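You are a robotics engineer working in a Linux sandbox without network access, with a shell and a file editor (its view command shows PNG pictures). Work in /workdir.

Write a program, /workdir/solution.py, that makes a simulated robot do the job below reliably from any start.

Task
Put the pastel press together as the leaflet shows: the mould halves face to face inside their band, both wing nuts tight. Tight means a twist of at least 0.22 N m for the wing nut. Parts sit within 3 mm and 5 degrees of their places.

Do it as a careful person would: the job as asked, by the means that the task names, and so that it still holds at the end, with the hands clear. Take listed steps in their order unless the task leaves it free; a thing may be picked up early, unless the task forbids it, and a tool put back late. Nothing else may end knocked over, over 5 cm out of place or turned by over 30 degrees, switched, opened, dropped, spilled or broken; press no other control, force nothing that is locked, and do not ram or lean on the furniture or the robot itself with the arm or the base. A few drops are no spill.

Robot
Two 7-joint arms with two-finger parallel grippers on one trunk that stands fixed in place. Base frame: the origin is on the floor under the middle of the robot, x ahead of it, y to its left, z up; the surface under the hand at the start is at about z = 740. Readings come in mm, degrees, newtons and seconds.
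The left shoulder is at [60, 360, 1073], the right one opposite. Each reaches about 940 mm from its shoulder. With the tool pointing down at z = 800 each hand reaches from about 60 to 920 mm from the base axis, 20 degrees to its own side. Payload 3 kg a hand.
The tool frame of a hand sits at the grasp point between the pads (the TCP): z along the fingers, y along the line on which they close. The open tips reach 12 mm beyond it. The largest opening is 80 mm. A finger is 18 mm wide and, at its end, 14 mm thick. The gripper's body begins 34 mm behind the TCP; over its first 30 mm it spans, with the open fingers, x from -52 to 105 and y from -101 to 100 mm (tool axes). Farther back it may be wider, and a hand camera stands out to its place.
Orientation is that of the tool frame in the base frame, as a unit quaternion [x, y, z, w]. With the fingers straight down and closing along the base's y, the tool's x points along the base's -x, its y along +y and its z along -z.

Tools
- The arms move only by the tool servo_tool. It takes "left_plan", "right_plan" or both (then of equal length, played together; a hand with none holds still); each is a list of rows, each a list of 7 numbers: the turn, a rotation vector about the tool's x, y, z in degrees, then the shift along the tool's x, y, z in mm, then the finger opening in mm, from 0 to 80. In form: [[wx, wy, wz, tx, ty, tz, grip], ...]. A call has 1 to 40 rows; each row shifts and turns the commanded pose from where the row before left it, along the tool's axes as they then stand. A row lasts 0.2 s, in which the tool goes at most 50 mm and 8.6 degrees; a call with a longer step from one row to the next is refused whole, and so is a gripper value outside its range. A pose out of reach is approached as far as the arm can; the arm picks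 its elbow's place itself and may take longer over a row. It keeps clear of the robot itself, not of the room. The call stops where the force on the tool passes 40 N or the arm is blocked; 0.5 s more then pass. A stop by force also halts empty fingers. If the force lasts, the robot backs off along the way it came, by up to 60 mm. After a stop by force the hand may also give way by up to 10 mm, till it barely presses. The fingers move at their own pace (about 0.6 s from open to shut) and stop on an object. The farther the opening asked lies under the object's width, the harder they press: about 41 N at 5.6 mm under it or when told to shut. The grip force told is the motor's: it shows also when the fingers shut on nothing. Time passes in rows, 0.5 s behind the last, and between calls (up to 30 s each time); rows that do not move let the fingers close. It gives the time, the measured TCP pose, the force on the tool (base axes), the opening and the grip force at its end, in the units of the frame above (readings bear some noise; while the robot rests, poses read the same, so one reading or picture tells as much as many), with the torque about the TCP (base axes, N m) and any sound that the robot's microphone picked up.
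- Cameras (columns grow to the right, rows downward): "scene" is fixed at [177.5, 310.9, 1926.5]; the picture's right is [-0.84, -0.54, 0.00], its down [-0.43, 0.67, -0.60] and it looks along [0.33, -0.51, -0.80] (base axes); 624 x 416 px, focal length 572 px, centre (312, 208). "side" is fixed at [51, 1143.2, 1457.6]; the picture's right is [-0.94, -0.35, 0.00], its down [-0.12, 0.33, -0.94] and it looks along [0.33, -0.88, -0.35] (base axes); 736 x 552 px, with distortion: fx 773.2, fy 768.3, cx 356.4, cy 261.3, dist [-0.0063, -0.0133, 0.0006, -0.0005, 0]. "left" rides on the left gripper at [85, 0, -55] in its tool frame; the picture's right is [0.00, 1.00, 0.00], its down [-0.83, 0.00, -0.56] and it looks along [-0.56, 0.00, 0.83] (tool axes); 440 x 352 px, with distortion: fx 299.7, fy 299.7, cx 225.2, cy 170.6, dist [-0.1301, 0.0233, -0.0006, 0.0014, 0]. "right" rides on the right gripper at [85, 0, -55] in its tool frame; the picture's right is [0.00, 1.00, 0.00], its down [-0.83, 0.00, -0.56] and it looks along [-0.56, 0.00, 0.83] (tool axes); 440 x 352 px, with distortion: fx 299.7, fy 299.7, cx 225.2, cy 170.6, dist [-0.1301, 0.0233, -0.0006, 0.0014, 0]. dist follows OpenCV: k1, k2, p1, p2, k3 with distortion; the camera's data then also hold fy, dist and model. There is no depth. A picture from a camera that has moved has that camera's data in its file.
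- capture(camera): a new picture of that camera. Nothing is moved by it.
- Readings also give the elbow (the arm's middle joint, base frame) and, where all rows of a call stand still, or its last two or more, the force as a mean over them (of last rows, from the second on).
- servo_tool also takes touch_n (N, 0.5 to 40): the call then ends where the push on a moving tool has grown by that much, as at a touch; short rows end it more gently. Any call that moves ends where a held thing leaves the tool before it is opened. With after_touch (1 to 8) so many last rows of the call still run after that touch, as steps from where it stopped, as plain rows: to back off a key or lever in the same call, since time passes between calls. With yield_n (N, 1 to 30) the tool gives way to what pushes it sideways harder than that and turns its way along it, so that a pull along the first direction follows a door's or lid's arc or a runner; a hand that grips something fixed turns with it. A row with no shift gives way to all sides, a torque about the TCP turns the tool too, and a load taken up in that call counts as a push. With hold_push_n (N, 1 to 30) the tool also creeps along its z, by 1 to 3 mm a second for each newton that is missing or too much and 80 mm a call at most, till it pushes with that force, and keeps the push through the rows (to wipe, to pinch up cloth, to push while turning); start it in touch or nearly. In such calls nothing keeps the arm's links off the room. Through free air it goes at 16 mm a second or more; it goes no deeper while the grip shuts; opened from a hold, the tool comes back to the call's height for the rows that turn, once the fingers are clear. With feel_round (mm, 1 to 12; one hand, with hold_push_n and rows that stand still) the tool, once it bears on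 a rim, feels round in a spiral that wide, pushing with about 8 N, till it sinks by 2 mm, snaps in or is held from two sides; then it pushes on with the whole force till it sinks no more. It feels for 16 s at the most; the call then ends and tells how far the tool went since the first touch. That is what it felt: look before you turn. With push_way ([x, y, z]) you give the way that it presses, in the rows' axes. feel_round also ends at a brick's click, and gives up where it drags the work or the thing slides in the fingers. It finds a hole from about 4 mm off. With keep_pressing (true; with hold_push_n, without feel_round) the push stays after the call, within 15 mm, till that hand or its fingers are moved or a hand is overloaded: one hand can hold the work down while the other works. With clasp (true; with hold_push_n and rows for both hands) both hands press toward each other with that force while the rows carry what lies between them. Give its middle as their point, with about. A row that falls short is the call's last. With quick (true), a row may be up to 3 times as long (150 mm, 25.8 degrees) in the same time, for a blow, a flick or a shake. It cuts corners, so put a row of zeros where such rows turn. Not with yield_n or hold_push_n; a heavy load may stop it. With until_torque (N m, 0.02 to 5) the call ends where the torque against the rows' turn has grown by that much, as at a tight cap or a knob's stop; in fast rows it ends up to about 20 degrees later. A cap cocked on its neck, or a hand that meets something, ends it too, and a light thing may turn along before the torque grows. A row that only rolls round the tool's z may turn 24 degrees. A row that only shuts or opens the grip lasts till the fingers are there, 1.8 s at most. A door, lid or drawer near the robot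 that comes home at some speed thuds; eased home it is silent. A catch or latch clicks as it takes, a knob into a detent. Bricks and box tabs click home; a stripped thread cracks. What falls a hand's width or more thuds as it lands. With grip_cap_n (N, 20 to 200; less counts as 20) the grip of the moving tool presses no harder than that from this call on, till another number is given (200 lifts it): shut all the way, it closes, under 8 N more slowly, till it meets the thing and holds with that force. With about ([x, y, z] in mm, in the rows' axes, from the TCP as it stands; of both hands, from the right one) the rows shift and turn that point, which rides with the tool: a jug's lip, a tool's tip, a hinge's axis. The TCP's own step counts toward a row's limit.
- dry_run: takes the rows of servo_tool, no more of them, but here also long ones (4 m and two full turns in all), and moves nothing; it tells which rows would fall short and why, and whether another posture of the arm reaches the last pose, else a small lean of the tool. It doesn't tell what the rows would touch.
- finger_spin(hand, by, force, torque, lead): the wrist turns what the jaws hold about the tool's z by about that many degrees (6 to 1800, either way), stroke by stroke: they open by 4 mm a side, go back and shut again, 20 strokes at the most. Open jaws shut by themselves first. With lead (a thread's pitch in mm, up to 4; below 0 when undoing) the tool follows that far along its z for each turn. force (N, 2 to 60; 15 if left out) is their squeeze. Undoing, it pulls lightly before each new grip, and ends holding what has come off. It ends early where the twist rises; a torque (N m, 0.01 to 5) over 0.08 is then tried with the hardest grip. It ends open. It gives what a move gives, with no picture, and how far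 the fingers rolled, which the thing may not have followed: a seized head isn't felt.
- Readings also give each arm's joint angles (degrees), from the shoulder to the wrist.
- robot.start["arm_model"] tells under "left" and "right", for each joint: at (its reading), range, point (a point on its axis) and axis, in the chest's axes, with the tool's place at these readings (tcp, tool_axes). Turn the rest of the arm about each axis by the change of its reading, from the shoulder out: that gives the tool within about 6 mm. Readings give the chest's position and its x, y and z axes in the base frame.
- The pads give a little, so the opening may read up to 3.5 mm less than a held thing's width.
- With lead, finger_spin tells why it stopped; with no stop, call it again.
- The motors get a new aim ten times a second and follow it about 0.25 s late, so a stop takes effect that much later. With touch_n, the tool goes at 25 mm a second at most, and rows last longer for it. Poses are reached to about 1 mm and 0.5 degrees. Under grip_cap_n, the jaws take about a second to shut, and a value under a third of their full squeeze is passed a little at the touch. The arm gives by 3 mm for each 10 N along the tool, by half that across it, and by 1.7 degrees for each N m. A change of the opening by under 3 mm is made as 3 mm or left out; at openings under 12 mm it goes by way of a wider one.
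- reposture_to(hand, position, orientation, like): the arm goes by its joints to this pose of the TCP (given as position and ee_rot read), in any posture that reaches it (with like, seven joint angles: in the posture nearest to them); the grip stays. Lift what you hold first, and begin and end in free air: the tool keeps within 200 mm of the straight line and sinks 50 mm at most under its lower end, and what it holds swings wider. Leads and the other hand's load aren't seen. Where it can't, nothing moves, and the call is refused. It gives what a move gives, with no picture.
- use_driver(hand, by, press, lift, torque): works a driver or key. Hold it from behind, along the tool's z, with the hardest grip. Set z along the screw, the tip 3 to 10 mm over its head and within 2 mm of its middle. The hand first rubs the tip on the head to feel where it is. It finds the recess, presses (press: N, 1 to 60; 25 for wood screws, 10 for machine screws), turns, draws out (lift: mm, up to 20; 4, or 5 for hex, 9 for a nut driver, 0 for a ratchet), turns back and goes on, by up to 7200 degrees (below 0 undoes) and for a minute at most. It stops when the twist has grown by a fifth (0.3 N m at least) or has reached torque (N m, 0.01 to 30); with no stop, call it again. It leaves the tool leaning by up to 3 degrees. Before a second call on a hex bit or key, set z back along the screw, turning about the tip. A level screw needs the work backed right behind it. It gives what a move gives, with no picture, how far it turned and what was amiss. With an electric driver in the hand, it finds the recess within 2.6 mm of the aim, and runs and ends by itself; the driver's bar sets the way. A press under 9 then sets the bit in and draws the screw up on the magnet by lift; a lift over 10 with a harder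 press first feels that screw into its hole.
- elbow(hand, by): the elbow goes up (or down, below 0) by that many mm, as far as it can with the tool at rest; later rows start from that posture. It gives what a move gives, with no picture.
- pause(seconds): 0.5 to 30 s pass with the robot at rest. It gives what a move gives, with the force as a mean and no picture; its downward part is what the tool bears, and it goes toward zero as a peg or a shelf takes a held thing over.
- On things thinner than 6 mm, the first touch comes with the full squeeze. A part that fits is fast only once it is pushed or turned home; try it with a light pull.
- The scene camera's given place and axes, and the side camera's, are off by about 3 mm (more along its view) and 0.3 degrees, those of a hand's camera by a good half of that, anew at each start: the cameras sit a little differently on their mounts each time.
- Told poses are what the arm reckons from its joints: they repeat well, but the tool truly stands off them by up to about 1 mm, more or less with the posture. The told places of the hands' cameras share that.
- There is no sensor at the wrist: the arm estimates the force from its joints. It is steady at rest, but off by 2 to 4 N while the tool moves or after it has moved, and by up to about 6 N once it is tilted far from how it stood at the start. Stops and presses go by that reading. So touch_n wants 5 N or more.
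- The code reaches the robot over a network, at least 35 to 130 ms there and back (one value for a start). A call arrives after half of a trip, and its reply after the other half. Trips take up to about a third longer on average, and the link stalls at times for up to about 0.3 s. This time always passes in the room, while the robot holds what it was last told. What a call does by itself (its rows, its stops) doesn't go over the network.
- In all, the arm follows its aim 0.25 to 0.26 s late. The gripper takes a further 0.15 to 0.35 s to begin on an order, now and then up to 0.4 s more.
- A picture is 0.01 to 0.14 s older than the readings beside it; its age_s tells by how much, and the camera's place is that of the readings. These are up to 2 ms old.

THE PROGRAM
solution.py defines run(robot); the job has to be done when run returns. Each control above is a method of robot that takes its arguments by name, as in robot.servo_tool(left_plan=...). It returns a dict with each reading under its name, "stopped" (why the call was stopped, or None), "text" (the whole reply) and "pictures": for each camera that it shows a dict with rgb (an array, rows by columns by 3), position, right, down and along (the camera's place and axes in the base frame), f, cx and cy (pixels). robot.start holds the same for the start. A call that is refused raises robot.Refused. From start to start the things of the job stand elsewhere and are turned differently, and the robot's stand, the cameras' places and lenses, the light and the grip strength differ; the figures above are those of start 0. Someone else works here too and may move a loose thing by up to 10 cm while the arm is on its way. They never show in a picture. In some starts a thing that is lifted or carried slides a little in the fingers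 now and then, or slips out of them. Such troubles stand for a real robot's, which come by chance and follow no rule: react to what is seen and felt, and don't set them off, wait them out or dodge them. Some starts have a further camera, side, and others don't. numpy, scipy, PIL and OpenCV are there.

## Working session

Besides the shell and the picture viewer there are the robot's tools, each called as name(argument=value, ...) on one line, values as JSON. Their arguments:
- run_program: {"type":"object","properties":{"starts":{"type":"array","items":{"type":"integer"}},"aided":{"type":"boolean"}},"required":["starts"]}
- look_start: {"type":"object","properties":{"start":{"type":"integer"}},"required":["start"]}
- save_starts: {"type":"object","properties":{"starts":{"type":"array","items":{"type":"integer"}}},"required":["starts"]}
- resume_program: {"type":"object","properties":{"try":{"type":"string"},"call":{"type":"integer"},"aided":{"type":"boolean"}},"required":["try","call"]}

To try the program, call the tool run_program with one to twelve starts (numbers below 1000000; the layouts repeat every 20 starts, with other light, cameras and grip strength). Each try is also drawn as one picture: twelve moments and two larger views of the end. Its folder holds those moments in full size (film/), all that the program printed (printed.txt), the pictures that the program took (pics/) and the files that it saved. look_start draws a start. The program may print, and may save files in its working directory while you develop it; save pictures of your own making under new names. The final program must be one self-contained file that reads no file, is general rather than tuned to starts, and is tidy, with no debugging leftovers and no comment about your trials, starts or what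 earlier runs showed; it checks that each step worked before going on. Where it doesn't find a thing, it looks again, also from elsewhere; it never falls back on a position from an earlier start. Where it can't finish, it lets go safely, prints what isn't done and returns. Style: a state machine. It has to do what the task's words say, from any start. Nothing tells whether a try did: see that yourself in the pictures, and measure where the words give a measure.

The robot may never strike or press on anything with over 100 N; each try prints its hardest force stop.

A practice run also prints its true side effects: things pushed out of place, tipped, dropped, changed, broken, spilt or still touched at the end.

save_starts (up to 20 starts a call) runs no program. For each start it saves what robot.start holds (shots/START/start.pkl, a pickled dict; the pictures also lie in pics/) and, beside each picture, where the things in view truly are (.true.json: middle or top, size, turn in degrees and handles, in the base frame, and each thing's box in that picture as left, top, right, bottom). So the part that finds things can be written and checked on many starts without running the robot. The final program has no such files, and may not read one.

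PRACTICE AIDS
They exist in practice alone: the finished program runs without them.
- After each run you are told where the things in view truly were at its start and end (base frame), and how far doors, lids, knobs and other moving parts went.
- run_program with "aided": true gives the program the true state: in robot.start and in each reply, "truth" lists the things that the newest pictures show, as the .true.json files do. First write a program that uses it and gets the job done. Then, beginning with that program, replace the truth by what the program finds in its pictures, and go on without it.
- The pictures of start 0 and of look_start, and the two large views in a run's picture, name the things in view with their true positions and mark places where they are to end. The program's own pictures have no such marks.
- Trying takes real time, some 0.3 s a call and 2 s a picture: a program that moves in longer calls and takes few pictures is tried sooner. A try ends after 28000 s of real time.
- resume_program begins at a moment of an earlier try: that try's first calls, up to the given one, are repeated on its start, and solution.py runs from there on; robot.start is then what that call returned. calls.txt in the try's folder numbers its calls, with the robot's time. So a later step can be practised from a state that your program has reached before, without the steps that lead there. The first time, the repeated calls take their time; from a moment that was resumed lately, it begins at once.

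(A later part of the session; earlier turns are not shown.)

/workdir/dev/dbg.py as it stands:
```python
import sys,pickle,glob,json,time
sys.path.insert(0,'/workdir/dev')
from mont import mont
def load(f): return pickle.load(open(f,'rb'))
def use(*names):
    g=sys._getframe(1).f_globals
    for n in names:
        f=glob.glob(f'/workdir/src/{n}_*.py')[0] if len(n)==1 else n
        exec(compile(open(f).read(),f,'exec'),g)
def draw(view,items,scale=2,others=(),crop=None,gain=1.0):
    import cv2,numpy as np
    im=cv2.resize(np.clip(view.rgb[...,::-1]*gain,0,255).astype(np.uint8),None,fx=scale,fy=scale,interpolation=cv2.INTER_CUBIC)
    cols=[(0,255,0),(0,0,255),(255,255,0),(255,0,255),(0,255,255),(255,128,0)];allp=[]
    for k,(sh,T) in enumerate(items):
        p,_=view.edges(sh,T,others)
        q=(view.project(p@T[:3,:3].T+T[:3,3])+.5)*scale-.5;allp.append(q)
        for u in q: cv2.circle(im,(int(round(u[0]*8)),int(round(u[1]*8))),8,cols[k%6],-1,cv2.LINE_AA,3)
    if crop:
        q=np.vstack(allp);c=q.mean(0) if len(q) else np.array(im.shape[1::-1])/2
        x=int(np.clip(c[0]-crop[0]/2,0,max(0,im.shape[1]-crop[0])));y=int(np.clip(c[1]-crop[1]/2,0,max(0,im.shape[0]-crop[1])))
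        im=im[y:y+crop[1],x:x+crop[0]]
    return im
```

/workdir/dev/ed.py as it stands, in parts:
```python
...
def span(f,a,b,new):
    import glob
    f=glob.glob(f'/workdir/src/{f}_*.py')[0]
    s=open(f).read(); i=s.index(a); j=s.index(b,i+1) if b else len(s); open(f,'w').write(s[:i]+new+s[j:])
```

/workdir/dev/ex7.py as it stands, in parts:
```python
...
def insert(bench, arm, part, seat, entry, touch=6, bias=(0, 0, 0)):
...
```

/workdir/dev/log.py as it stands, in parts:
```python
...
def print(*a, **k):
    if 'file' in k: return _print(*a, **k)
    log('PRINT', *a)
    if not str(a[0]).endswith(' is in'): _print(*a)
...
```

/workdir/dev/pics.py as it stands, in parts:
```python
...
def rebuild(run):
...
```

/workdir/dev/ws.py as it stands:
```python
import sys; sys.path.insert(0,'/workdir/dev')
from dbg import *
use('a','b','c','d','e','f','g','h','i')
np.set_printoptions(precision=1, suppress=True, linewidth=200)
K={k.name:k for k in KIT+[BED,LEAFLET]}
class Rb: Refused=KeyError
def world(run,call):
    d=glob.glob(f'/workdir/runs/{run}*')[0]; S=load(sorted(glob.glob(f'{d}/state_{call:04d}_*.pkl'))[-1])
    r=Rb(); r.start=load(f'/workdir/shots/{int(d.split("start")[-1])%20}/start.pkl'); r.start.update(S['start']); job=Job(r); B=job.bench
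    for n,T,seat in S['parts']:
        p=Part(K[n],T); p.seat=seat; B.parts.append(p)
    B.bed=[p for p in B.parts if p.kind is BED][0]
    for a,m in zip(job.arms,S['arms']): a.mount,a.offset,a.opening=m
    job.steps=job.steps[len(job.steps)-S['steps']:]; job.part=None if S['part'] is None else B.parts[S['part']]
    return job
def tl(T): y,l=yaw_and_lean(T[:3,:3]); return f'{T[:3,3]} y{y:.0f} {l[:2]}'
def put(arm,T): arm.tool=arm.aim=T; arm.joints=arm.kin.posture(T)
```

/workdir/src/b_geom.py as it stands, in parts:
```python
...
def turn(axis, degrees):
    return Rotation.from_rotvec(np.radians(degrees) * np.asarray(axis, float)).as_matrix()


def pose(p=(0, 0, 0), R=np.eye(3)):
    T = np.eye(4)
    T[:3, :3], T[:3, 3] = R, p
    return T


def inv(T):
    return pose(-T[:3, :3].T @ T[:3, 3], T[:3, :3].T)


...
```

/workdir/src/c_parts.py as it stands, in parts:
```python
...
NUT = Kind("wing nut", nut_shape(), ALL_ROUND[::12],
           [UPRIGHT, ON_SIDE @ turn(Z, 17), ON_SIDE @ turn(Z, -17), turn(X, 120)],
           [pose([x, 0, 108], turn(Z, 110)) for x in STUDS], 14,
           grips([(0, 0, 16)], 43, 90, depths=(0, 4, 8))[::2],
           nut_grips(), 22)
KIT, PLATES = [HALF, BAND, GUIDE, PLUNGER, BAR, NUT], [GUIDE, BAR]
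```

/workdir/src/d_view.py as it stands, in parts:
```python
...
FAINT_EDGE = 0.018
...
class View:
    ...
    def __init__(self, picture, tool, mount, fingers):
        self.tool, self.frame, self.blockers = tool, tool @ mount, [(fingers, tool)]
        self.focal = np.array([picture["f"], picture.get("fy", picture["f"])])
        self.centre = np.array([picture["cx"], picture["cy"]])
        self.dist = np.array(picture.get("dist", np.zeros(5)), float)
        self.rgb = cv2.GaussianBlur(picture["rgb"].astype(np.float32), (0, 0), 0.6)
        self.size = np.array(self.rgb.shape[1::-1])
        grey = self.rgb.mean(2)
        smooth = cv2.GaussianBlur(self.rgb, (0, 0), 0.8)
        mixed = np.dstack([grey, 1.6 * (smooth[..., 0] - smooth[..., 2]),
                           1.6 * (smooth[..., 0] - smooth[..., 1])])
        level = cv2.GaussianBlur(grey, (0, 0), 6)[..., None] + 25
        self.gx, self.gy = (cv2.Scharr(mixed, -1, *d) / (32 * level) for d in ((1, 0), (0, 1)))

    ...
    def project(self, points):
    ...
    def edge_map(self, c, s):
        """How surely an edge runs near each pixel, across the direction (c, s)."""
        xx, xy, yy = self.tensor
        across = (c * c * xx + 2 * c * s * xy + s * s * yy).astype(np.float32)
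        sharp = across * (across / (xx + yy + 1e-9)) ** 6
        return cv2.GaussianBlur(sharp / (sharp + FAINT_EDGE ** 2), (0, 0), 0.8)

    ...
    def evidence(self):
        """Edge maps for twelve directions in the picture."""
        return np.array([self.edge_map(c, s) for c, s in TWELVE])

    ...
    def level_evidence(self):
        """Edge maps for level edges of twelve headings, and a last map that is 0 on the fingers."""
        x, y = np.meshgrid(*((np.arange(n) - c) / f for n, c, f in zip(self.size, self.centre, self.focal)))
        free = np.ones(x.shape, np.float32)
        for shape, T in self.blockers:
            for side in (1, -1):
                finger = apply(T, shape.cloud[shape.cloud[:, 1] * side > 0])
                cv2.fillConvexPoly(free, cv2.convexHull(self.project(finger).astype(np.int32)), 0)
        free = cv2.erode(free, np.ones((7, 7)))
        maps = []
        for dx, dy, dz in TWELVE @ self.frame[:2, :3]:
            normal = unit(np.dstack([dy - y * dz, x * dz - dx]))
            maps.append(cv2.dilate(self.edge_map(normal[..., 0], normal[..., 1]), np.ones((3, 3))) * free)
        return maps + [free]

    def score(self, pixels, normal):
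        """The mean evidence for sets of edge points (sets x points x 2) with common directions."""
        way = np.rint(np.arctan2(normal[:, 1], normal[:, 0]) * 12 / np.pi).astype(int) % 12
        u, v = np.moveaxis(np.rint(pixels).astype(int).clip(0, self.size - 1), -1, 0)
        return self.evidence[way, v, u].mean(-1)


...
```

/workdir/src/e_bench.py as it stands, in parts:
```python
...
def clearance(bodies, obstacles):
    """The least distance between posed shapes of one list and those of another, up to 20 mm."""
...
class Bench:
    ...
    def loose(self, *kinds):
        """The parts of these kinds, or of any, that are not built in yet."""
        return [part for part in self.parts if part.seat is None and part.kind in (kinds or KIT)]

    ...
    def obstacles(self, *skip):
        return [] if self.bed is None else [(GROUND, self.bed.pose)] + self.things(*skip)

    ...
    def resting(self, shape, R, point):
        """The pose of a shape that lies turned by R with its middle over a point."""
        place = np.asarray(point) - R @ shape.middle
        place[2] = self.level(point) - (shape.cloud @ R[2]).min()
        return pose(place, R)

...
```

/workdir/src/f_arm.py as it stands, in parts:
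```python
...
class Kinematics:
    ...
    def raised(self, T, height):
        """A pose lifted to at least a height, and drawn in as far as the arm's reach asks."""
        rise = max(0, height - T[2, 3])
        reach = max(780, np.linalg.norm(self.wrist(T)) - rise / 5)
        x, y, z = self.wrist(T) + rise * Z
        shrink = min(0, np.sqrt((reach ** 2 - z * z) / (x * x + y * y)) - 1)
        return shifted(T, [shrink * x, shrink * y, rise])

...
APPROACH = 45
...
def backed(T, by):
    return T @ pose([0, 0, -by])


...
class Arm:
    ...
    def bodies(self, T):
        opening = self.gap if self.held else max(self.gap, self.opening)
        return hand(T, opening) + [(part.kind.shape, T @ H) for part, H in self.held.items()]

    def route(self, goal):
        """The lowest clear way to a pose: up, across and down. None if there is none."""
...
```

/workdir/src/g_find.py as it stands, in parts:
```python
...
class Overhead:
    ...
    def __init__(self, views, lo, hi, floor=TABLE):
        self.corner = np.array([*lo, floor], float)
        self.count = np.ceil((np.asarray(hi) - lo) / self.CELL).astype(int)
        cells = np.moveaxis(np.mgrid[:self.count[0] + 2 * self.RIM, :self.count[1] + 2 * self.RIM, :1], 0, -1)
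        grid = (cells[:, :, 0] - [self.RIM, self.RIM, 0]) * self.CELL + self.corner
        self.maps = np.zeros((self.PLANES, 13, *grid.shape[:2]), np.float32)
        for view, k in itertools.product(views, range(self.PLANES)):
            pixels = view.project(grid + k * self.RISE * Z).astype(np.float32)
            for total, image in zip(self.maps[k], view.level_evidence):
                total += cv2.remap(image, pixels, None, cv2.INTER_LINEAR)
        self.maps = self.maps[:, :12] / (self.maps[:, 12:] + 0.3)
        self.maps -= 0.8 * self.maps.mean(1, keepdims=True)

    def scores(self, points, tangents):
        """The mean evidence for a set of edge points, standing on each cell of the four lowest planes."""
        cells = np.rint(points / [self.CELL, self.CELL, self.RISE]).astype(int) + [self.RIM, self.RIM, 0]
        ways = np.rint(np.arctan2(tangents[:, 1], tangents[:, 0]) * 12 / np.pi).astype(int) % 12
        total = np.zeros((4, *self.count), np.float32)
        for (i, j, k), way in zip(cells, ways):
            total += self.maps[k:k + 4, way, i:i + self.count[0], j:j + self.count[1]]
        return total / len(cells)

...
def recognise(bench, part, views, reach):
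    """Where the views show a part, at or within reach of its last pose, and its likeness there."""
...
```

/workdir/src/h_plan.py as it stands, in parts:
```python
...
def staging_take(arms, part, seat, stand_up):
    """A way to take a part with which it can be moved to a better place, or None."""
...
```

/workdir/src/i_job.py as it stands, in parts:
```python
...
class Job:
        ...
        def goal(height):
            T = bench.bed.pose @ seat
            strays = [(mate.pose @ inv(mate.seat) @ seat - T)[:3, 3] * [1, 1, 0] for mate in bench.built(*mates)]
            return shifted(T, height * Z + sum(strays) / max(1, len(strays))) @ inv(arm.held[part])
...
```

```bash
cd /workdir && cat src/b_geom* src/c_parts*; cat tmp/t.py; cat dev/pics.py
```

```text
# ---------------------------------------------------------------------------------- poses

X, Y, Z = np.eye(3)
DOWN = np.diag([-1.0, 1.0, -1.0])


def turn(axis, degrees):
    return Rotation.from_rotvec(np.radians(degrees) * np.asarray(axis, float)).as_matrix()


def pose(p=(0, 0, 0), R=np.eye(3)):
    T = np.eye(4)
    T[:3, :3], T[:3, 3] = R, p
    return T


def inv(T):
    return pose(-T[:3, :3].T @ T[:3, 3], T[:3, :3].T)


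def apply(T, points):
    return np.asarray(points, float) @ T[:3, :3].T + T[:3, 3]


def shifted(T, by):
    return pose(T[:3, 3] + by, T[:3, :3])


def unit(v):
    return v / np.maximum(np.linalg.norm(v, axis=-1, keepdims=True), 1e-9)


def rotvec(R):
    return Rotation.from_matrix(R).as_rotvec(degrees=True)


def angle(a, b):
    return np.degrees(np.arccos(np.clip(unit(a) @ unit(b), -1, 1)))


def heading(v):
    return np.degrees(np.arctan2(v[1], v[0]))


def wrap(degrees, period=360):
    return (degrees + period / 2) % period - period / 2


def swing(a, b):
    """The least rotation that takes direction a to direction b."""
    return turn(unit(np.cross(a, b)), angle(a, b))


def downward(yaw, lean=(0, 0, 0)):
    """Tool axes: fingers down, turned about the vertical, then leaned by a rotation vector."""
    return turn(lean, 1) @ turn(Z, yaw) @ DOWN


def apart(A, B):
    """Distance and angle between two poses."""
    return np.linalg.norm(A[:3, 3] - B[:3, 3]), np.linalg.norm(rotvec(A[:3, :3].T @ B[:3, :3]))


# ---------------------------------------------------------------------------------- shapes

def prism(outline, lo, hi, axis=2):
    """Planes (normal, offset) of a convex outline drawn out along an axis."""
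    across = [k for k in range(3) if k != axis]
    outline = np.array(outline, float)
    side = unit(np.roll(outline, -1, 0) - outline)[:, ::-1] * [1, -1]
    side *= np.sign(np.sum(side * (outline - outline.mean(0)), 1))[:, None]
    planes = np.zeros((len(outline) + 2, 4))
    planes[:-2, across], planes[:-2, 3] = side, np.sum(side * outline, 1)
    planes[-2:, axis], planes[-2:, 3] = (-1, 1), (-lo, hi)
    return planes


def oblong(x0, x1, y0, y1):
    return [(x0, y0), (x1, y0), (x1, y1), (x0, y1)]


def arc(x, y, r, start=0, end=360, pieces=24):
    a = np.radians(np.linspace(start, end, pieces + 1))
    return np.stack([x + r * np.cos(a), y + r * np.sin(a)], 1)


def box(x0, x1, y0, y1, z0, z1):
    return prism(oblong(x0, x1, y0, y1), z0, z1)


def rod(x, y, r, z0, z1):
    return prism(arc(x, y, r, pieces=16)[:-1], z0, z1)


def at(outline, level, axis=2, closed=True):
    """A flat outline as a line in space."""
    line = np.insert(np.array(outline, float), axis, level, axis=1)
    return np.vstack([line, line[:1]]) if closed else line


def cage(outline, lo, hi, axis=2):
    """All edges of a prism."""
    a, b = at(outline, lo, axis), at(outline, hi, axis)
    return [a, b] + [np.array(pair) for pair in zip(a[:-1], b[:-1])]


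def rims(x, y, r, *levels):
    return [at(arc(x, y, r), z, closed=False) for z in levels]


def sample(lines, pitch):
    """Evenly spread points on the lines, and the lines' directions there."""
    points, tangents = [np.zeros((0, 3))], [np.zeros((0, 3))]
    for line in lines:
        line = np.array(line, float)
        step = np.diff(line, axis=0)
        ends = np.concatenate([[0], np.cumsum(np.linalg.norm(step, axis=1))])
        n = max(1, round(ends[-1] / pitch))
        s = (np.arange(n) + 0.5) * ends[-1] / n
        k = np.searchsorted(ends, s) - 1
        points.append(line[k] + unit(step[k]) * (s - ends[k])[:, None])
        tangents.append(unit(step[k]))
    return np.vstack(points), np.vstack(tangents)


def stacked(blocks):
    most = max(len(b) for b in blocks)
    return np.array([np.resize(b, (most, 4)) for b in blocks])


class Shape:
    """Convex solids less convex cuts, with the edges and round sides that a picture shows."""

    def __init__(self, solids, cuts=(), lines=(), rounds=(), pitch=3.0):
        self.solids = stacked(solids)
        self.cuts = stacked(cuts) if len(cuts) else None
        self.points, self.tangents = sample(lines, pitch)
        rings = [(x, y, z, r) for x, y, r, z0, z1 in rounds
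                 for z in np.arange(z0 + pitch / 2, z1, pitch)]
        self.rings = np.array(rings, float).reshape(-1, 4)
        walls = [self.rings[:, :3] + self.rings[:, 3:] * v for v in (X, Y, -X, -Y)]
        self.cloud = np.vstack([self.points] + walls)
        self.middle = (self.cloud.min(0) + self.cloud.max(0)) / 2 if len(self.cloud) else np.zeros(3)
        self.radius = np.linalg.norm(self.cloud - self.middle, axis=1).max(initial=0)

    def distance(self, points):
        """A lower bound of the points' distance from the shape, below zero inside it."""
        def nearest(blocks):
            return (np.tensordot(points, blocks[..., :3], (1, 2)) - blocks[..., 3]).max(2).min(1)
        d = nearest(self.solids)
        return d if self.cuts is None else np.maximum(d, -nearest(self.cuts))

    def encloses(self, points):
        """The share of the points that lie in the shape's bounding box."""
        return np.all((points > self.cloud.min(0) * [1, 1, 0] - 2) & (points < self.cloud.max(0) + 2), 1).mean()

    def hides(self, points, eye):
        """Which of the points the shape hides from the eye."""
        way = eye - points
        length = np.linalg.norm(way, axis=1)
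        way = way / length[:, None]

        def span(blocks, grow):
            room = blocks[..., 3] + grow - np.tensordot(points, blocks[..., :3], (1, 2))
            rate = np.tensordot(way, blocks[..., :3], (1, 2))
            t = room / np.where(np.abs(rate) < 1e-9, 1e-9, rate)
            return (np.where(rate <= -1e-9, t, 0).max(2).clip(0),
                    np.where(rate > -1e-9, t, length[:, None, None]).min(2))
        enter, leave = span(self.solids, -0.15)
        hit = leave > enter
        if self.cuts is not None:
            a, b = span(self.cuts, 0.25)
            hit &= ~((a[:, None] <= enter[..., None]) & (b[:, None] >= leave[..., None])).any(2)
        return hit.any(1)

    def outline(self, eye):
        """The edge points that an eye sees, and the edges' directions, in the shape's own axes."""
        centre, r = self.rings[:, :3], self.rings[:, 3:]
        toward = (eye - centre) * [1, 1, 0]
        cos = r / np.maximum(np.linalg.norm(toward, axis=1, keepdims=True), 1e-6)
        outside = cos[:, 0] < 0.7
        toward, sin = unit(toward), np.sqrt(1 - np.minimum(cos, 1) ** 2)
        sides = [(centre + r * (cos * toward + s * sin * np.cross(Z, toward)))[outside] for s in (1, -1)]
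        points = np.vstack([self.points] + sides)
        tangents = np.vstack([self.tangents, np.tile(Z, (2 * outside.sum(), 1))])
        seen = ~self.hides(points, eye)
        return points[seen], tangents[seen]



# ---------------------------------------------------------------------------------- the kit

# Each part is drawn upright, on its own origin; the bed's x runs through its studs.
STUDS, BORES = (-70, 70), (-31, 0, 31)
STUD_TOP, BED_TOP, POCKET_FLOOR, BOARD_THICKNESS = 122, 14, 8, 11


def half_shape():
    profile = [(0, 0), (22, 0), (22, 26), (18, 26), (18, 57.3), (16.2, 60), (0, 60)]
    face = np.vstack([[(-49, 0)], *(arc(x, 0, 8.5, 180, 0, 12) for x in BORES), [(49, 0)]])
    lines = [at(profile, x, 0, False) for x in (-49, 49)] + [at(face, z, closed=False) for z in (0, 60)]
    lines += [[(-49, y, z), (49, y, z)] for y, z in profile[1:-1]]
    lines += [[(x, 0, 0), (x, 0, 60)] for x in [-49, 49] + [b + r for b in BORES for r in (-8.5, 8.5)]]
    solids = [box(-49, 49, 0, 22, 0, 26), prism([(0, 0), (18, 0), *profile[4:]], -49, 49, 0)]
    return Shape(solids, [rod(x, 0, 8.5, -1, 61) for x in BORES], lines)


def band_shape():
    lines = cage(oblong(-54.5, 54.5, -23.5, 23.5), 0, 18) + cage(oblong(-50.3, 50.3, -19.5, 19.5), 0, 18)
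    return Shape([box(-54.5, 54.5, -23.5, 23.5, 0, 18)], [box(-50.3, 50.3, -19.5, 19.5, -1, 19)], lines)


def plate_shape(width, height, holes):
    outline = oblong(-84, 84, -width / 2, width / 2)
    lines = cage(outline, 0, height) + [rim for x, r in holes for rim in rims(x, 0, r, 0, height)]
    return Shape([prism(outline, 0, height)], [rod(x, 0, r, -1, height + 1) for x, r in holes], lines)


def plunger_shape():
    rounds = [(0, 0, 8.25, 0, 34), (0, 0, 12.25, 34, 49.2)]
    lines = rims(0, 0, 8.25, 0) + rims(0, 0, 12.25, 34) + rims(0, 0, 11.2, 50.2)
    solids = [rod(*r) for r in rounds] + [rod(0, 0, 11.2, 30, 50.2), rod(0, 0, 8.25, 0, 40)]
    return Shape(solids, [], lines, rounds, 2.0)


def nut_shape():
    wing = np.array([(8.7, 2.3), (13, 3), (21, 11.1), (22, 19), (18, 23.3), (11.9, 21.2), (7.3, 11.3)])
    wings = [wing, wing * [-1, 1]]
    lines = rims(0, 0, 8.8, 0, 11.3) + rims(0, 0, 4.2, 0, 11.3)
    lines += [at(w, y, 1, False) for w in wings for y in (-2, 2)]
    solids = [rod(0, 0, 8.8, 0, 11.3)] + [prism(w, -2, 2, 1) for w in wings]
    return Shape(solids, [rod(0, 0, 4.2, -1, 12)], lines, [(0, 0, 8.8, 0, 11.3)], 1.5)


def bed_shape():
    studs = [(x, 0, 3.9, BED_TOP, STUD_TOP) for x in STUDS]
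    lines = [at(oblong(-90, 90, -45, 45), BED_TOP), at(oblong(-50, 50, -23, 23), BED_TOP)]
    lines += [rim for x in STUDS for rim in rims(x, 0, 3.9, STUD_TOP)]
    lines += [at(np.array([(90, 22), (90, 45), (44, 45)]) * corner, 0, closed=False)
              for corner in itertools.product((1, -1), repeat=2)]
    solids = [box(-90, 90, -45, 45, 0, BED_TOP)] + [rod(*stud) for stud in studs]
    return Shape(solids, [box(-50, 50, -23, 23, POCKET_FLOOR, BED_TOP + 1)], lines, studs)


def leaflet_shape():
    return Shape([prism([(0, 0), (134, 265), (193, 0)], -210, 210, 0)], [],
                 [[(-210, 134, 265), (-210, 0, 0), (210, 0, 0), (210, 134, 265)]], pitch=5.0)


def blocks(*prisms, pitch=6.0):
    """A shape that only has to be kept clear of, from the arguments of its prisms."""
    return Shape([prism(*p) for p in prisms], [], [line for p in prisms for line in cage(*p)], pitch=pitch)


# The board carries the bed's cleats, two rests for the guide and three sockets. In the bed's axes:
BOARD = oblong(-380, 380, -220, 100)
GROUND = Shape([prism(BOARD, -BOARD_THICKNESS, 0), box(-1500, 1500, -1000, 1000, -60, -BOARD_THICKNESS)])
FITTINGS = [blocks((oblong(-100, 100, -22, 22), 0, 7), (oblong(-44, 44, -56, 56), 0, 7)),
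            blocks(*((oblong(x - 6, x + 6, -160, -130), 0, 7.5) for x in (-52, 52))),
            blocks(*((arc(x, 45, 14, pieces=8)[:-1], 0, 14) for x in (190, 255, 320)))]
CLOTH = blocks(([(110, -11), (118, 55), (175, 125), (300, 125), (300, -11)], -230, -110, 0),
               ([(125, -11), (175, 65), (300, 65), (300, -11)], -300, -80, 0), pitch=12.0)

# The edges of an open finger as the hand's own camera sees them, in the tool's axes.
FINGER_EDGES = np.array([
    [(9.13, 49.30, 7.00), (9.23, 49.30, -5.00)], [(7.44, 47.02, 10.43), (7.28, 41.04, 10.44)],
    [(8.00, 47.93, -6.35), (-6.00, 47.94, -6.32)], [(-8.18, 45.92, -6.01), (-9.25, 41.17, -5.32)],
    [(8.89, 54.33, 7.00), (8.89, 54.44, -4.70)], [(9.10, 55.87, -6.61), (9.80, 61.25, -15.78)],
    [(-8.89, 48.52, -7.07), (-9.37, 52.33, -13.80)], [(9.21, 48.24, -6.87), (10.15, 54.97, -18.51)]])
FINGERS = Shape([box(-20, 20, -100, 100, -200, -100)], [], [*FINGER_EDGES, *FINGER_EDGES * [1, -1, 1]], pitch=1.5)
HOUSING = blocks(([(-22, -33), (22, -33), (33, -110), (-33, -110)], -103, 103, 1),
                 (oblong(-54, -20, -83, -43), -18, 18, 1),
                 ([(97, -47), (72, -62), (91, -85), (114, -69)], -18, 18, 1),
                 ([(28, -99), (31, -88), (85, -67), (88, -78)], -6, 6, 1),
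                 (arc(0, 0, 50, pieces=8)[:-1], -160, -108),
                 (arc(0, 0, 70, pieces=8)[:-1], -270, -160), pitch=9.0)


@cache
def jaws(opening):
    profiles = [np.array([(0, 12), (14.4, 12), (14.4, -7), (0, -7)]),
                np.array([(7, -7), (16, -7), (27, -22), (27, -34), (7, -34)])]
    return blocks(*(((p + [opening / 2, 0]) * [side, 1], -half, half, 0)
                    for p, half in zip(profiles, (9, 10.5)) for side in (1, -1)), pitch=4.0)


class Grip(NamedTuple):
    """The tool's pose in a part's axes, the part's width between the pads, and how second-rate it is."""
    tool: np.ndarray
    width: float
    cost: float


def grips(points, width, yaw=0, tilts=(0,), leans=(0,), depths=(3,), cost=0.0):
    """Grips on points of a part. The tool tilts about the line on which it closes and leans across
    it; depth is how far the point lies beyond the TCP. Earlier points and depths are preferred."""
    found = []
    for (i, point), (k, depth), tilt, lean, flip in itertools.product(
            enumerate(points), enumerate(depths), tilts, leans, (0, 180)):
        R = downward(yaw) @ turn(Y, tilt) @ turn(X, lean) @ turn(Z, flip)
        found.append(Grip(pose(point - depth * R[:, 2], R), width, cost + 2 * i + 3 * k + 2 * abs(lean)))
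    return found


def both_ways(*values):
    return sorted({*values, *(-v for v in values)}, key=abs)


def laid(stance, found):
    """Grips that were given in level axes, for a part that lies in a stance."""
    return [g._replace(tool=pose(R=stance.T) @ g.tool) for g in found]


UPRIGHT, ON_SIDE, ON_BACK, ON_STEM = np.eye(3), turn(X, 90), turn(X, -97), turn(X, 83)


def half_grips():
    """Grips across a half that stands upright or on end, and from top to bottom of one that lies flat."""
    across = grips([(x, 9, 51) for x in both_ways(15.5, 42)], 18, 0, both_ways(0, 12, 25, 36, 45), both_ways(0, 8, 15))
    flat = [g for stance, y, z in ((ON_SIDE, -30, 15), (turn(X, -90), 30, 2)) for tilt in (45, 39, 20, 0)
            for g in laid(stance, grips([(x, y, z) for x in both_ways(22, 36)], 60, 0, both_ways(tilt),
                                        depths=(0, 2, 4), cost=(45 - tilt) / 2))]
    return across + flat


def plunger_grips():
    """Grips across the head at all tilts and, for a plunger that lies cramped with its y up, end to
    end and across the stem. Those in which the camera sees it only end on come last."""
    head = [g for tilt in range(0, 121, 8)
            for g in grips([(0, 0, 42)], 24, 90, both_ways(tilt), depths=(6,), cost=abs(tilt - 44) / 5)]
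    ends = grips([(0, -25, 4)], 51, 0, both_ways(0, 12, 24, 36), depths=(4,), cost=20)
    stem = grips([(0, 0, 19), (0, 0, 11)], 16.5, 90, both_ways(72, 84, 96, 108), both_ways(0, 11), (8,), 30)
    head = [g._replace(cost=g.cost + 20 * (angle(g.tool[:3, :3] @ [85, 0, -60], Z) < 25)) for g in head]
    stem = [g._replace(tool=g.tool @ pose(R=turn(Z, a)), cost=g.cost + abs(a)) for g in stem for a in both_ways(0, 10)]
    return head + laid(ON_STEM, ends) + stem


def nut_grips():
    """Grips across the wing tips of a lying nut."""
    return [g for tilt in (65, 60, 70, 80, 90, 100, 110, 120)
            for g in grips([(0, 0, 15.7)], 43, 90, both_ways(tilt), depths=(0,), cost=abs(tilt - 65) / 2)]


def flipped(height):
    """The poses in which a plate or frame is the same as before."""
    return [pose([0, 0, height * (R[2, 2] < 0)], R) for R in (np.eye(3), turn(Z, 180), turn(X, 180), turn(Y, 180))]


class Kind(NamedTuple):
    """A sort of part. Twins are the turns that leave it alike and stances the ways in which it may lie
    about. Seats are its poses in the press, which it first meets entry mm higher up. It is built in
    with one of its grips; spare grips only serve to move it or stand it up, with up to slack degrees
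    left for it to rock upright by itself."""
    name: str
    shape: Shape
    twins: list
    stances: list
    seats: list = ()
    entry: float = 0
    grips: list = ()
    spare_grips: list = ()
    slack: float = 0


ALL_ROUND = [pose(R=turn(Z, a)) for a in range(0, 360, 15)]

BED = Kind("bed", bed_shape(), ALL_ROUND[::12], [UPRIGHT])
LEAFLET = Kind("leaflet", leaflet_shape(), [pose()], [UPRIGHT])
HALF = Kind("mould half", half_shape(), [pose()], [UPRIGHT, ON_SIDE, ON_BACK, turn(Y, 90), turn(Y, -90)],
            [pose([0, 0, POCKET_FLOOR], turn(Z, a)) for a in (180, 0)], 6,
            grips([(x, 9, 51) for x in both_ways(15.5)], 18, 0, both_ways(0, 10)),
            half_grips())
BAND = Kind("band", band_shape(), flipped(18), [UPRIGHT], [pose([0, 0, 34])], 34,
            grips([(x, 0, 11) for x in both_ways(0, 15, 25)], 47, 0, both_ways(0, 10), depths=(4, 7)),
            grips([(x, 0, 11) for x in both_ways(0, 20, 40)], 47, 0, both_ways(0, 15, 30), depths=(7, 10)))
GUIDE = Kind("guide", plate_shape(36, 10, [(x, 4.6) for x in STUDS] + [(x, 8.6) for x in BORES]),
             flipped(10), [UPRIGHT], [pose([0, 0, 68])], 54,
             grips([(x, 0, 5) for x in both_ways(0, 12, 24)], 36, 0, both_ways(0, 10), depths=(8, 9)),
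             grips([(x, 0, 5) for x in both_ways(0, 20, 40)], 36, 0, both_ways(0, 15), depths=(9, 10)))
PLUNGER = Kind("plunger", plunger_shape(), ALL_ROUND[:12], [UPRIGHT, ON_STEM],
               [pose([x, 0, 44], turn(Z, 90)) for x in BORES], 34,
               grips([(0, 0, 42)], 24, 90, depths=(4, 7)),
               plunger_grips(), 4)
BAR = Kind("bar", plate_shape(26, 14, [(x, 4.6) for x in STUDS]), flipped(14), [UPRIGHT], [pose([0, 0, 94])], 28,
           grips([(x, 0, 8) for x in both_ways(0, 12, 24)], 26, 0, both_ways(0, 10), depths=(6, 8)),
           grips([(x, 0, 8) for x in both_ways(0, 20, 40)], 26, 0, both_ways(0, 15), depths=(8, 10)))
NUT = Kind("wing nut", nut_shape(), ALL_ROUND[::12],
           [UPRIGHT, ON_SIDE @ turn(Z, 17), ON_SIDE @ turn(Z, -17), turn(X, 120)],
           [pose([x, 0, 108], turn(Z, 110)) for x in STUDS], 14,
           grips([(0, 0, 16)], 43, 90, depths=(0, 4, 8))[::2],
           nut_grips(), 22)
KIT, PLATES = [HALF, BAND, GUIDE, PLUNGER, BAR, NUT], [GUIDE, BAR]
import sys; sys.path.insert(0,'/workdir/dev')
from pics import *
job=rebuild('043_start71'); B=job.bench; iB=inv(B.bed.pose)
print('leaflet',(iB@B.parts[1].pose)[:3,3],heading((iB@B.parts[1].pose)[:3,0]))
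part=job.part=max(B.loose(PLUNGER),key=lambda p:p.middle[0])
for pair in ((39,41),(54,57)):
    like,part.pose=recognise(B,part,[job.view(n) for n in pair],70); print(pair,round(like,2),(iB@part.pose)[:3,3],(iB@part.pose)[:3,2])
    for arm in job.arms:
        ts=list(takes(arm,part,PLUNGER.spare_grips+PLUNGER.grips)); print(arm.side,'takes',len(ts),[(t.grip.width,round(angle(t.tool[:3,2],-Z))) for t in ts[:6]])
    print('staging',[staging_take(job.arms,part,job.seat,s) is not None for s in (True,False)])
    print('ways',[(round(m),round(heading(w))) for m,w in shove_ways(B,part)]); p=shove(job.arms,part); print('shove',p and (p[0].side,tl(p[1]),heading((p[2]-p[1])[:3,3])))
    # what blocks each grip
    names=['ground','cloth','cleats','rests','sockets']+[p.kind.name for p in B.parts]
    rows=[]
    for fr in grip_frames(part):
        for g in PLUNGER.spare_grips:
            T=fr@g.tool
            if T[2,2]>-0.6: continue
            reach=[a.kin.posture(T) is not None and a.kin.posture(shifted(T,45*Z)) is not None for a in job.arms]
            if not any(reach): continue
            w=[b for by in (0,15,45) for b in hand(shifted(backed(T,by),3.5*Z),g.width+8)]
            cs=[clearance(w,[o]) for o in B.obstacles()]; k=int(np.argmin(cs)); rows.append((round(cs[k],1),names[k],g.width,reach,tl(T)))
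    for r in sorted(rows,key=first,reverse=True)[:5]: print('  ',r)
import sys,json; sys.path.insert(0,'/workdir/dev')
from ws import *
def pic(f):
    p=json.load(open(f[:-3]+'json')); p['rgb']=cv2.imread(f)[...,::-1].copy(); return p
def rebuild(run):
    d=glob.glob(f'/workdir/runs/{run}*')[0]; r=Rb(); r.start=load(f'/workdir/shots/{int(d.split("start")[-1])%20}/start.pkl'); job=Job(r); B=job.bench
    fs=[f for f in sorted(glob.glob(d+'/pics/*.png')) if not f.split('/')[-1].startswith('000')]
    def view(f,gap=80):
        if isinstance(f,int): f=[g for g in fs if int(g.split('/')[-1][:3])==f][0]
        arm=job.left if 'left' in f.split('/')[-1] else job.right; p=pic(f)
        return View(p,told_frame(p)@inv(MOUNT),arm.mount,jaws(gap))
    job.view=view; c=f'/workdir/tmp/bench_{d.split("/")[-1]}.pkl'
    if os.path.exists(c):
        ps,job.left.mount,job.right.mount=load(c); B.parts=[Part(K[n],T) for n,T in ps]; B.bed=B.parts[0]; return job
    vs=[view(f) for f in fs[:12]]; job.left.calibrate(vs[:4]); job.right.calibrate(vs[4:])
    oh=Overhead(vs,(400,-820),(930,280)); B.bed=find_bed(oh,vs); B.parts+=[B.bed]; B.parts+=[find_leaflet(B,vs)]
    for kind in KIT: job.enter(kind,len(kind.seats),sightings(B,[oh],vs,kind,kind.stances,5*len(kind.seats)+3))
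    pickle.dump(([(p.kind.name,p.pose) for p in B.parts],job.left.mount,job.right.mount),open(c,'wb')); return job
import os,pickle
```

```bash
cd /workdir && cp -r src tmp/src_bak6 && cat > tmp/e1.py <<'EOF'
import sys; sys.path.insert(0,'/workdir/dev'); from ed import *
sub('d','''        self.rgb = cv2.GaussianBlur(picture["rgb"].astype(np.float32), (0, 0), 0.6)
        self.size = np.array(self.rgb.shape[1::-1])
        grey = self.rgb.mean(2)
        smooth = cv2.GaussianBlur(self.rgb, (0, 0), 0.8)
''','''        rgb = cv2.GaussianBlur(picture["rgb"].astype(np.float32), (0, 0), 0.6)
        self.size = np.array(rgb.shape[1::-1])
        grey, smooth = rgb.mean(2), cv2.GaussianBlur(rgb, (0, 0), 0.8)
''')
sub('d','''"""How surely an edge runs near each pixel, across the direction (c, s)."""''','''"""How surely, from 0 to 255, an edge runs near each pixel, across the direction (c, s)."""''')
sub('d','''return cv2.GaussianBlur(sharp / (sharp + FAINT_EDGE ** 2), (0, 0), 0.8)''','''return cv2.convertScaleAbs(cv2.GaussianBlur(sharp / (sharp + FAINT_EDGE ** 2), (0, 0), 0.8), alpha=255)''')
sub('d','free = np.ones(x.shape, np.float32)','free = np.ones(x.shape, np.uint8)')
sub('d','return maps + [free]','return maps + [255 * free]')
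sub('d','return self.evidence[way, v, u].mean(-1)','return self.evidence[way, v, u].mean(-1) / 255')
span('g','        self.maps = np.zeros((self.PLANES, 13','    def scores','''        self.maps = np.empty((self.PLANES, 12, *grid.shape[:2]), np.float32)
        for k, plane in enumerate(self.maps):
            totals = np.zeros((13, *grid.shape[:2]), np.float32)
            for view in views:
                pixels = view.project(grid + k * self.RISE * Z).astype(np.float32)
                for total, image in zip(totals, view.level_evidence):
                    total += cv2.remap(image, pixels, None, cv2.INTER_LINEAR)
            plane[:] = (totals[:12] - 0.8 * totals[:12].mean(0)) / (totals[12] + 75)

''')
EOF
python3 tmp/e1.py; cat dev/ws.py dev/mk.sh; grep -n "\.rgb" dev/*.py | head; tail -5 runs/043_start70*/printed.txt; tail -12 runs/043_start70*/calls.txt; ls runs/043_start70*/pics | tail -8
```

```text
import sys; sys.path.insert(0,'/workdir/dev')
from dbg import *
use('a','b','c','d','e','f','g','h','i')
np.set_printoptions(precision=1, suppress=True, linewidth=200)
K={k.name:k for k in KIT+[BED,LEAFLET]}
class Rb: Refused=KeyError
def world(run,call):
    d=glob.glob(f'/workdir/runs/{run}*')[0]; S=load(sorted(glob.glob(f'{d}/state_{call:04d}_*.pkl'))[-1])
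    r=Rb(); r.start=load(f'/workdir/shots/{int(d.split("start")[-1])%20}/start.pkl'); r.start.update(S['start']); job=Job(r); B=job.bench
    for n,T,seat in S['parts']:
        p=Part(K[n],T); p.seat=seat; B.parts.append(p)
    B.bed=[p for p in B.parts if p.kind is BED][0]
    for a,m in zip(job.arms,S['arms']): a.mount,a.offset,a.opening=m
    job.steps=job.steps[len(job.steps)-S['steps']:]; job.part=None if S['part'] is None else B.parts[S['part']]
    return job
def tl(T): y,l=yaw_and_lean(T[:3,:3]); return f'{T[:3,3]} y{y:.0f} {l[:2]}'
def put(arm,T): arm.tool=arm.aim=T; arm.joints=arm.kin.posture(T)
#!/bin/bash
cd /workdir; cat src/[a-z]_*.py "$@" > solution.py; python3 -c "import ast;ast.parse(open('solution.py').read())"
dev/dbg.py:12:    im=cv2.resize(np.clip(view.rgb[...,::-1]*gain,0,255).astype(np.uint8),None,fx=scale,fy=scale,interpolation=cv2.INTER_CUBIC)
dev/hull.py:10:        v=View(d['pic'],pose(-b)@d['tool']@M[d['side']]); v.rgb8=d['pic']['rgb']; V.append((f[-3:],n,v))
dev/hull.py:17:        v=View(p); v.frame=pose(-b)@v.frame; v.rgb8=p['rgb']; V.append((s,n,v))
dev/hull.py:21:    r=v.rgb; blue=(r[...,2]>1.45*r[...,0]+3)
dev/hull.py:40:        px=v.project(g); im=v.read(v.rgb,px); im[~v.inside(px)|((px[...,1]>245)&(np.abs(px[...,0]-225)>90))]=np.nan; out.append(im)
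dev/show.py:12:        im=draw(v,items,scale,items,gain=min(2.5,215/np.percentile(v.rgb,97))); cv2.putText(im,n,(4,16),0,.6,(0,255,255),2); ims.append(im)
setback in pick: there is no clear way
setback in pick: there is no clear way
not done: a wing nut is not in its place
not done: a wing nut is not in its place
not done: the wing nuts are not both proved tight
466 1220.1 s servo_tool
467 1220.5 s capture
468 1226.2 s servo_tool
469 1226.6 s capture
470 1231.8 s servo_tool
471 1241.2 s servo_tool
472 1249.1 s servo_tool
473 1249.4 s capture
474 1254.9 s servo_tool
475 1255.3 s capture
476 1258.8 s servo_tool
477 1266.1 s servo_tool
523_right.json
523_right.png
525_right.json
525_right.png
529_right.json
529_right.png
531_right.json
531_right.png
```

```bash
cd /workdir && cat > tmp/t70.py <<'EOF'
import sys,time; sys.path.insert(0,'/workdir/dev')
from pics import *
t=time.time(); job=rebuild('043_start70'); B=job.bench; iB=inv(B.bed.pose); print('t',time.time()-t)
print([(p.kind.name,(iB@p.pose)[:3,3]) for p in B.parts])
import resource; print('rss',resource.getrusage(resource.RUSAGE_SELF).ru_maxrss/1024)
for kind in KIT[:-1]:
    for p,s in zip(B.loose(kind),kind.seats): p.seat=s; p.pose=B.bed.pose@s
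job.steps=job.steps[-2:]
nuts=B.loose(NUT); print([n.middle for n in nuts])
part=job.part=min(nuts,key=lambda n:np.linalg.norm(n.middle-[579,-297,760]))
part.pose=B.resting(NUT.shape,turn(Z,-60)@NUT.stances[1],np.array([579,-297,760.]))
like,part.pose=recognise(B,part,[job.view(n) for n in (529,531)],70); print(like,part.middle,part.tilt)
v=job.view(531); put(job.right,v.tool); put(job.left,job.left.parked)
for su in (True,False):
    take=staging_take(job.arms,part,job.seat,su)
    print(su,take and (take.arm.side,tl(take.tool),take.opening))
    if take:
        arm=take.arm; arm.opening=arm.gap=take.opening; goal=backed(take.tool,APPROACH); print('route',arm.route(goal) is not None)
        names=['ground','cloth','cleats','rests','sockets']+[p.kind.name for p in B.parts]
        for h in range(0,200,15):
            T=arm.kin.raised(goal,goal[2,3]+h); cs=[clearance(arm.bodies(T),[o]) for o in B.obstacles()]; k=int(np.argmin(cs)); print(h,round(cs[k],1),names[k])
EOF
python3 tmp/t70.py
```

```text
t 39.4693284034729
[('bed', array([0., 0., 0.])), ('leaflet', array([215. , 116.6, -10.8])), ('mould half', array([-328.5,    7.6,    2. ])), ('mould half', array([-277.5,  -85.4,    2.2])), ('band', array([-257.9, -143.3,   -0.8])), ('guide', array([  -0. , -143.6,    7.9])), ('plunger', array([ 237.4, -152.1,    1.2])), ('plunger', array([282.8,  57.7,   1.1])), ('plunger', array([203.6, -70.4,   1.9])), ('bar', array([310.5, -23.9,  -0.8])), ('wing nut', array([259.9, -91.2,   9.8])), ('wing nut', array([  34.5, -225.9,   -1.3]))]
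rss 297.3671875
[array([ 637.6, -472.2,  759.4]), array([ 497.4, -243.5,  748.8])]
0.6908883003781098 [ 578.5 -297.9  758.3] 90.00064140115398
True ('right', '[ 583.6 -294.8  763.6] y-150 [-10.1  17.3]', 57)
route False
0 0.3 guide
15 1.7 bar
30 2.5 bar
45 10.9 bar
60 20.0 ground
75 20.0 ground
90 20.0 ground
105 20.0 ground
120 20.0 ground
135 20.0 ground
150 20.0 ground
165 20.0 ground
180 20.0 ground
195 20.0 ground
False ('right', '[ 584.2 -294.5  763.9] y30 [-12.6  21.6]', 57)
route True
0 20.0 ground
15 20.0 ground
30 20.0 ground
45 20.0 ground
60 20.0 ground
75 20.0 ground
90 20.0 ground
105 20.0 ground
120 20.0 ground
135 20.0 ground
150 20.0 ground
165 20.0 ground
180 20.0 ground
195 20.0 ground
```

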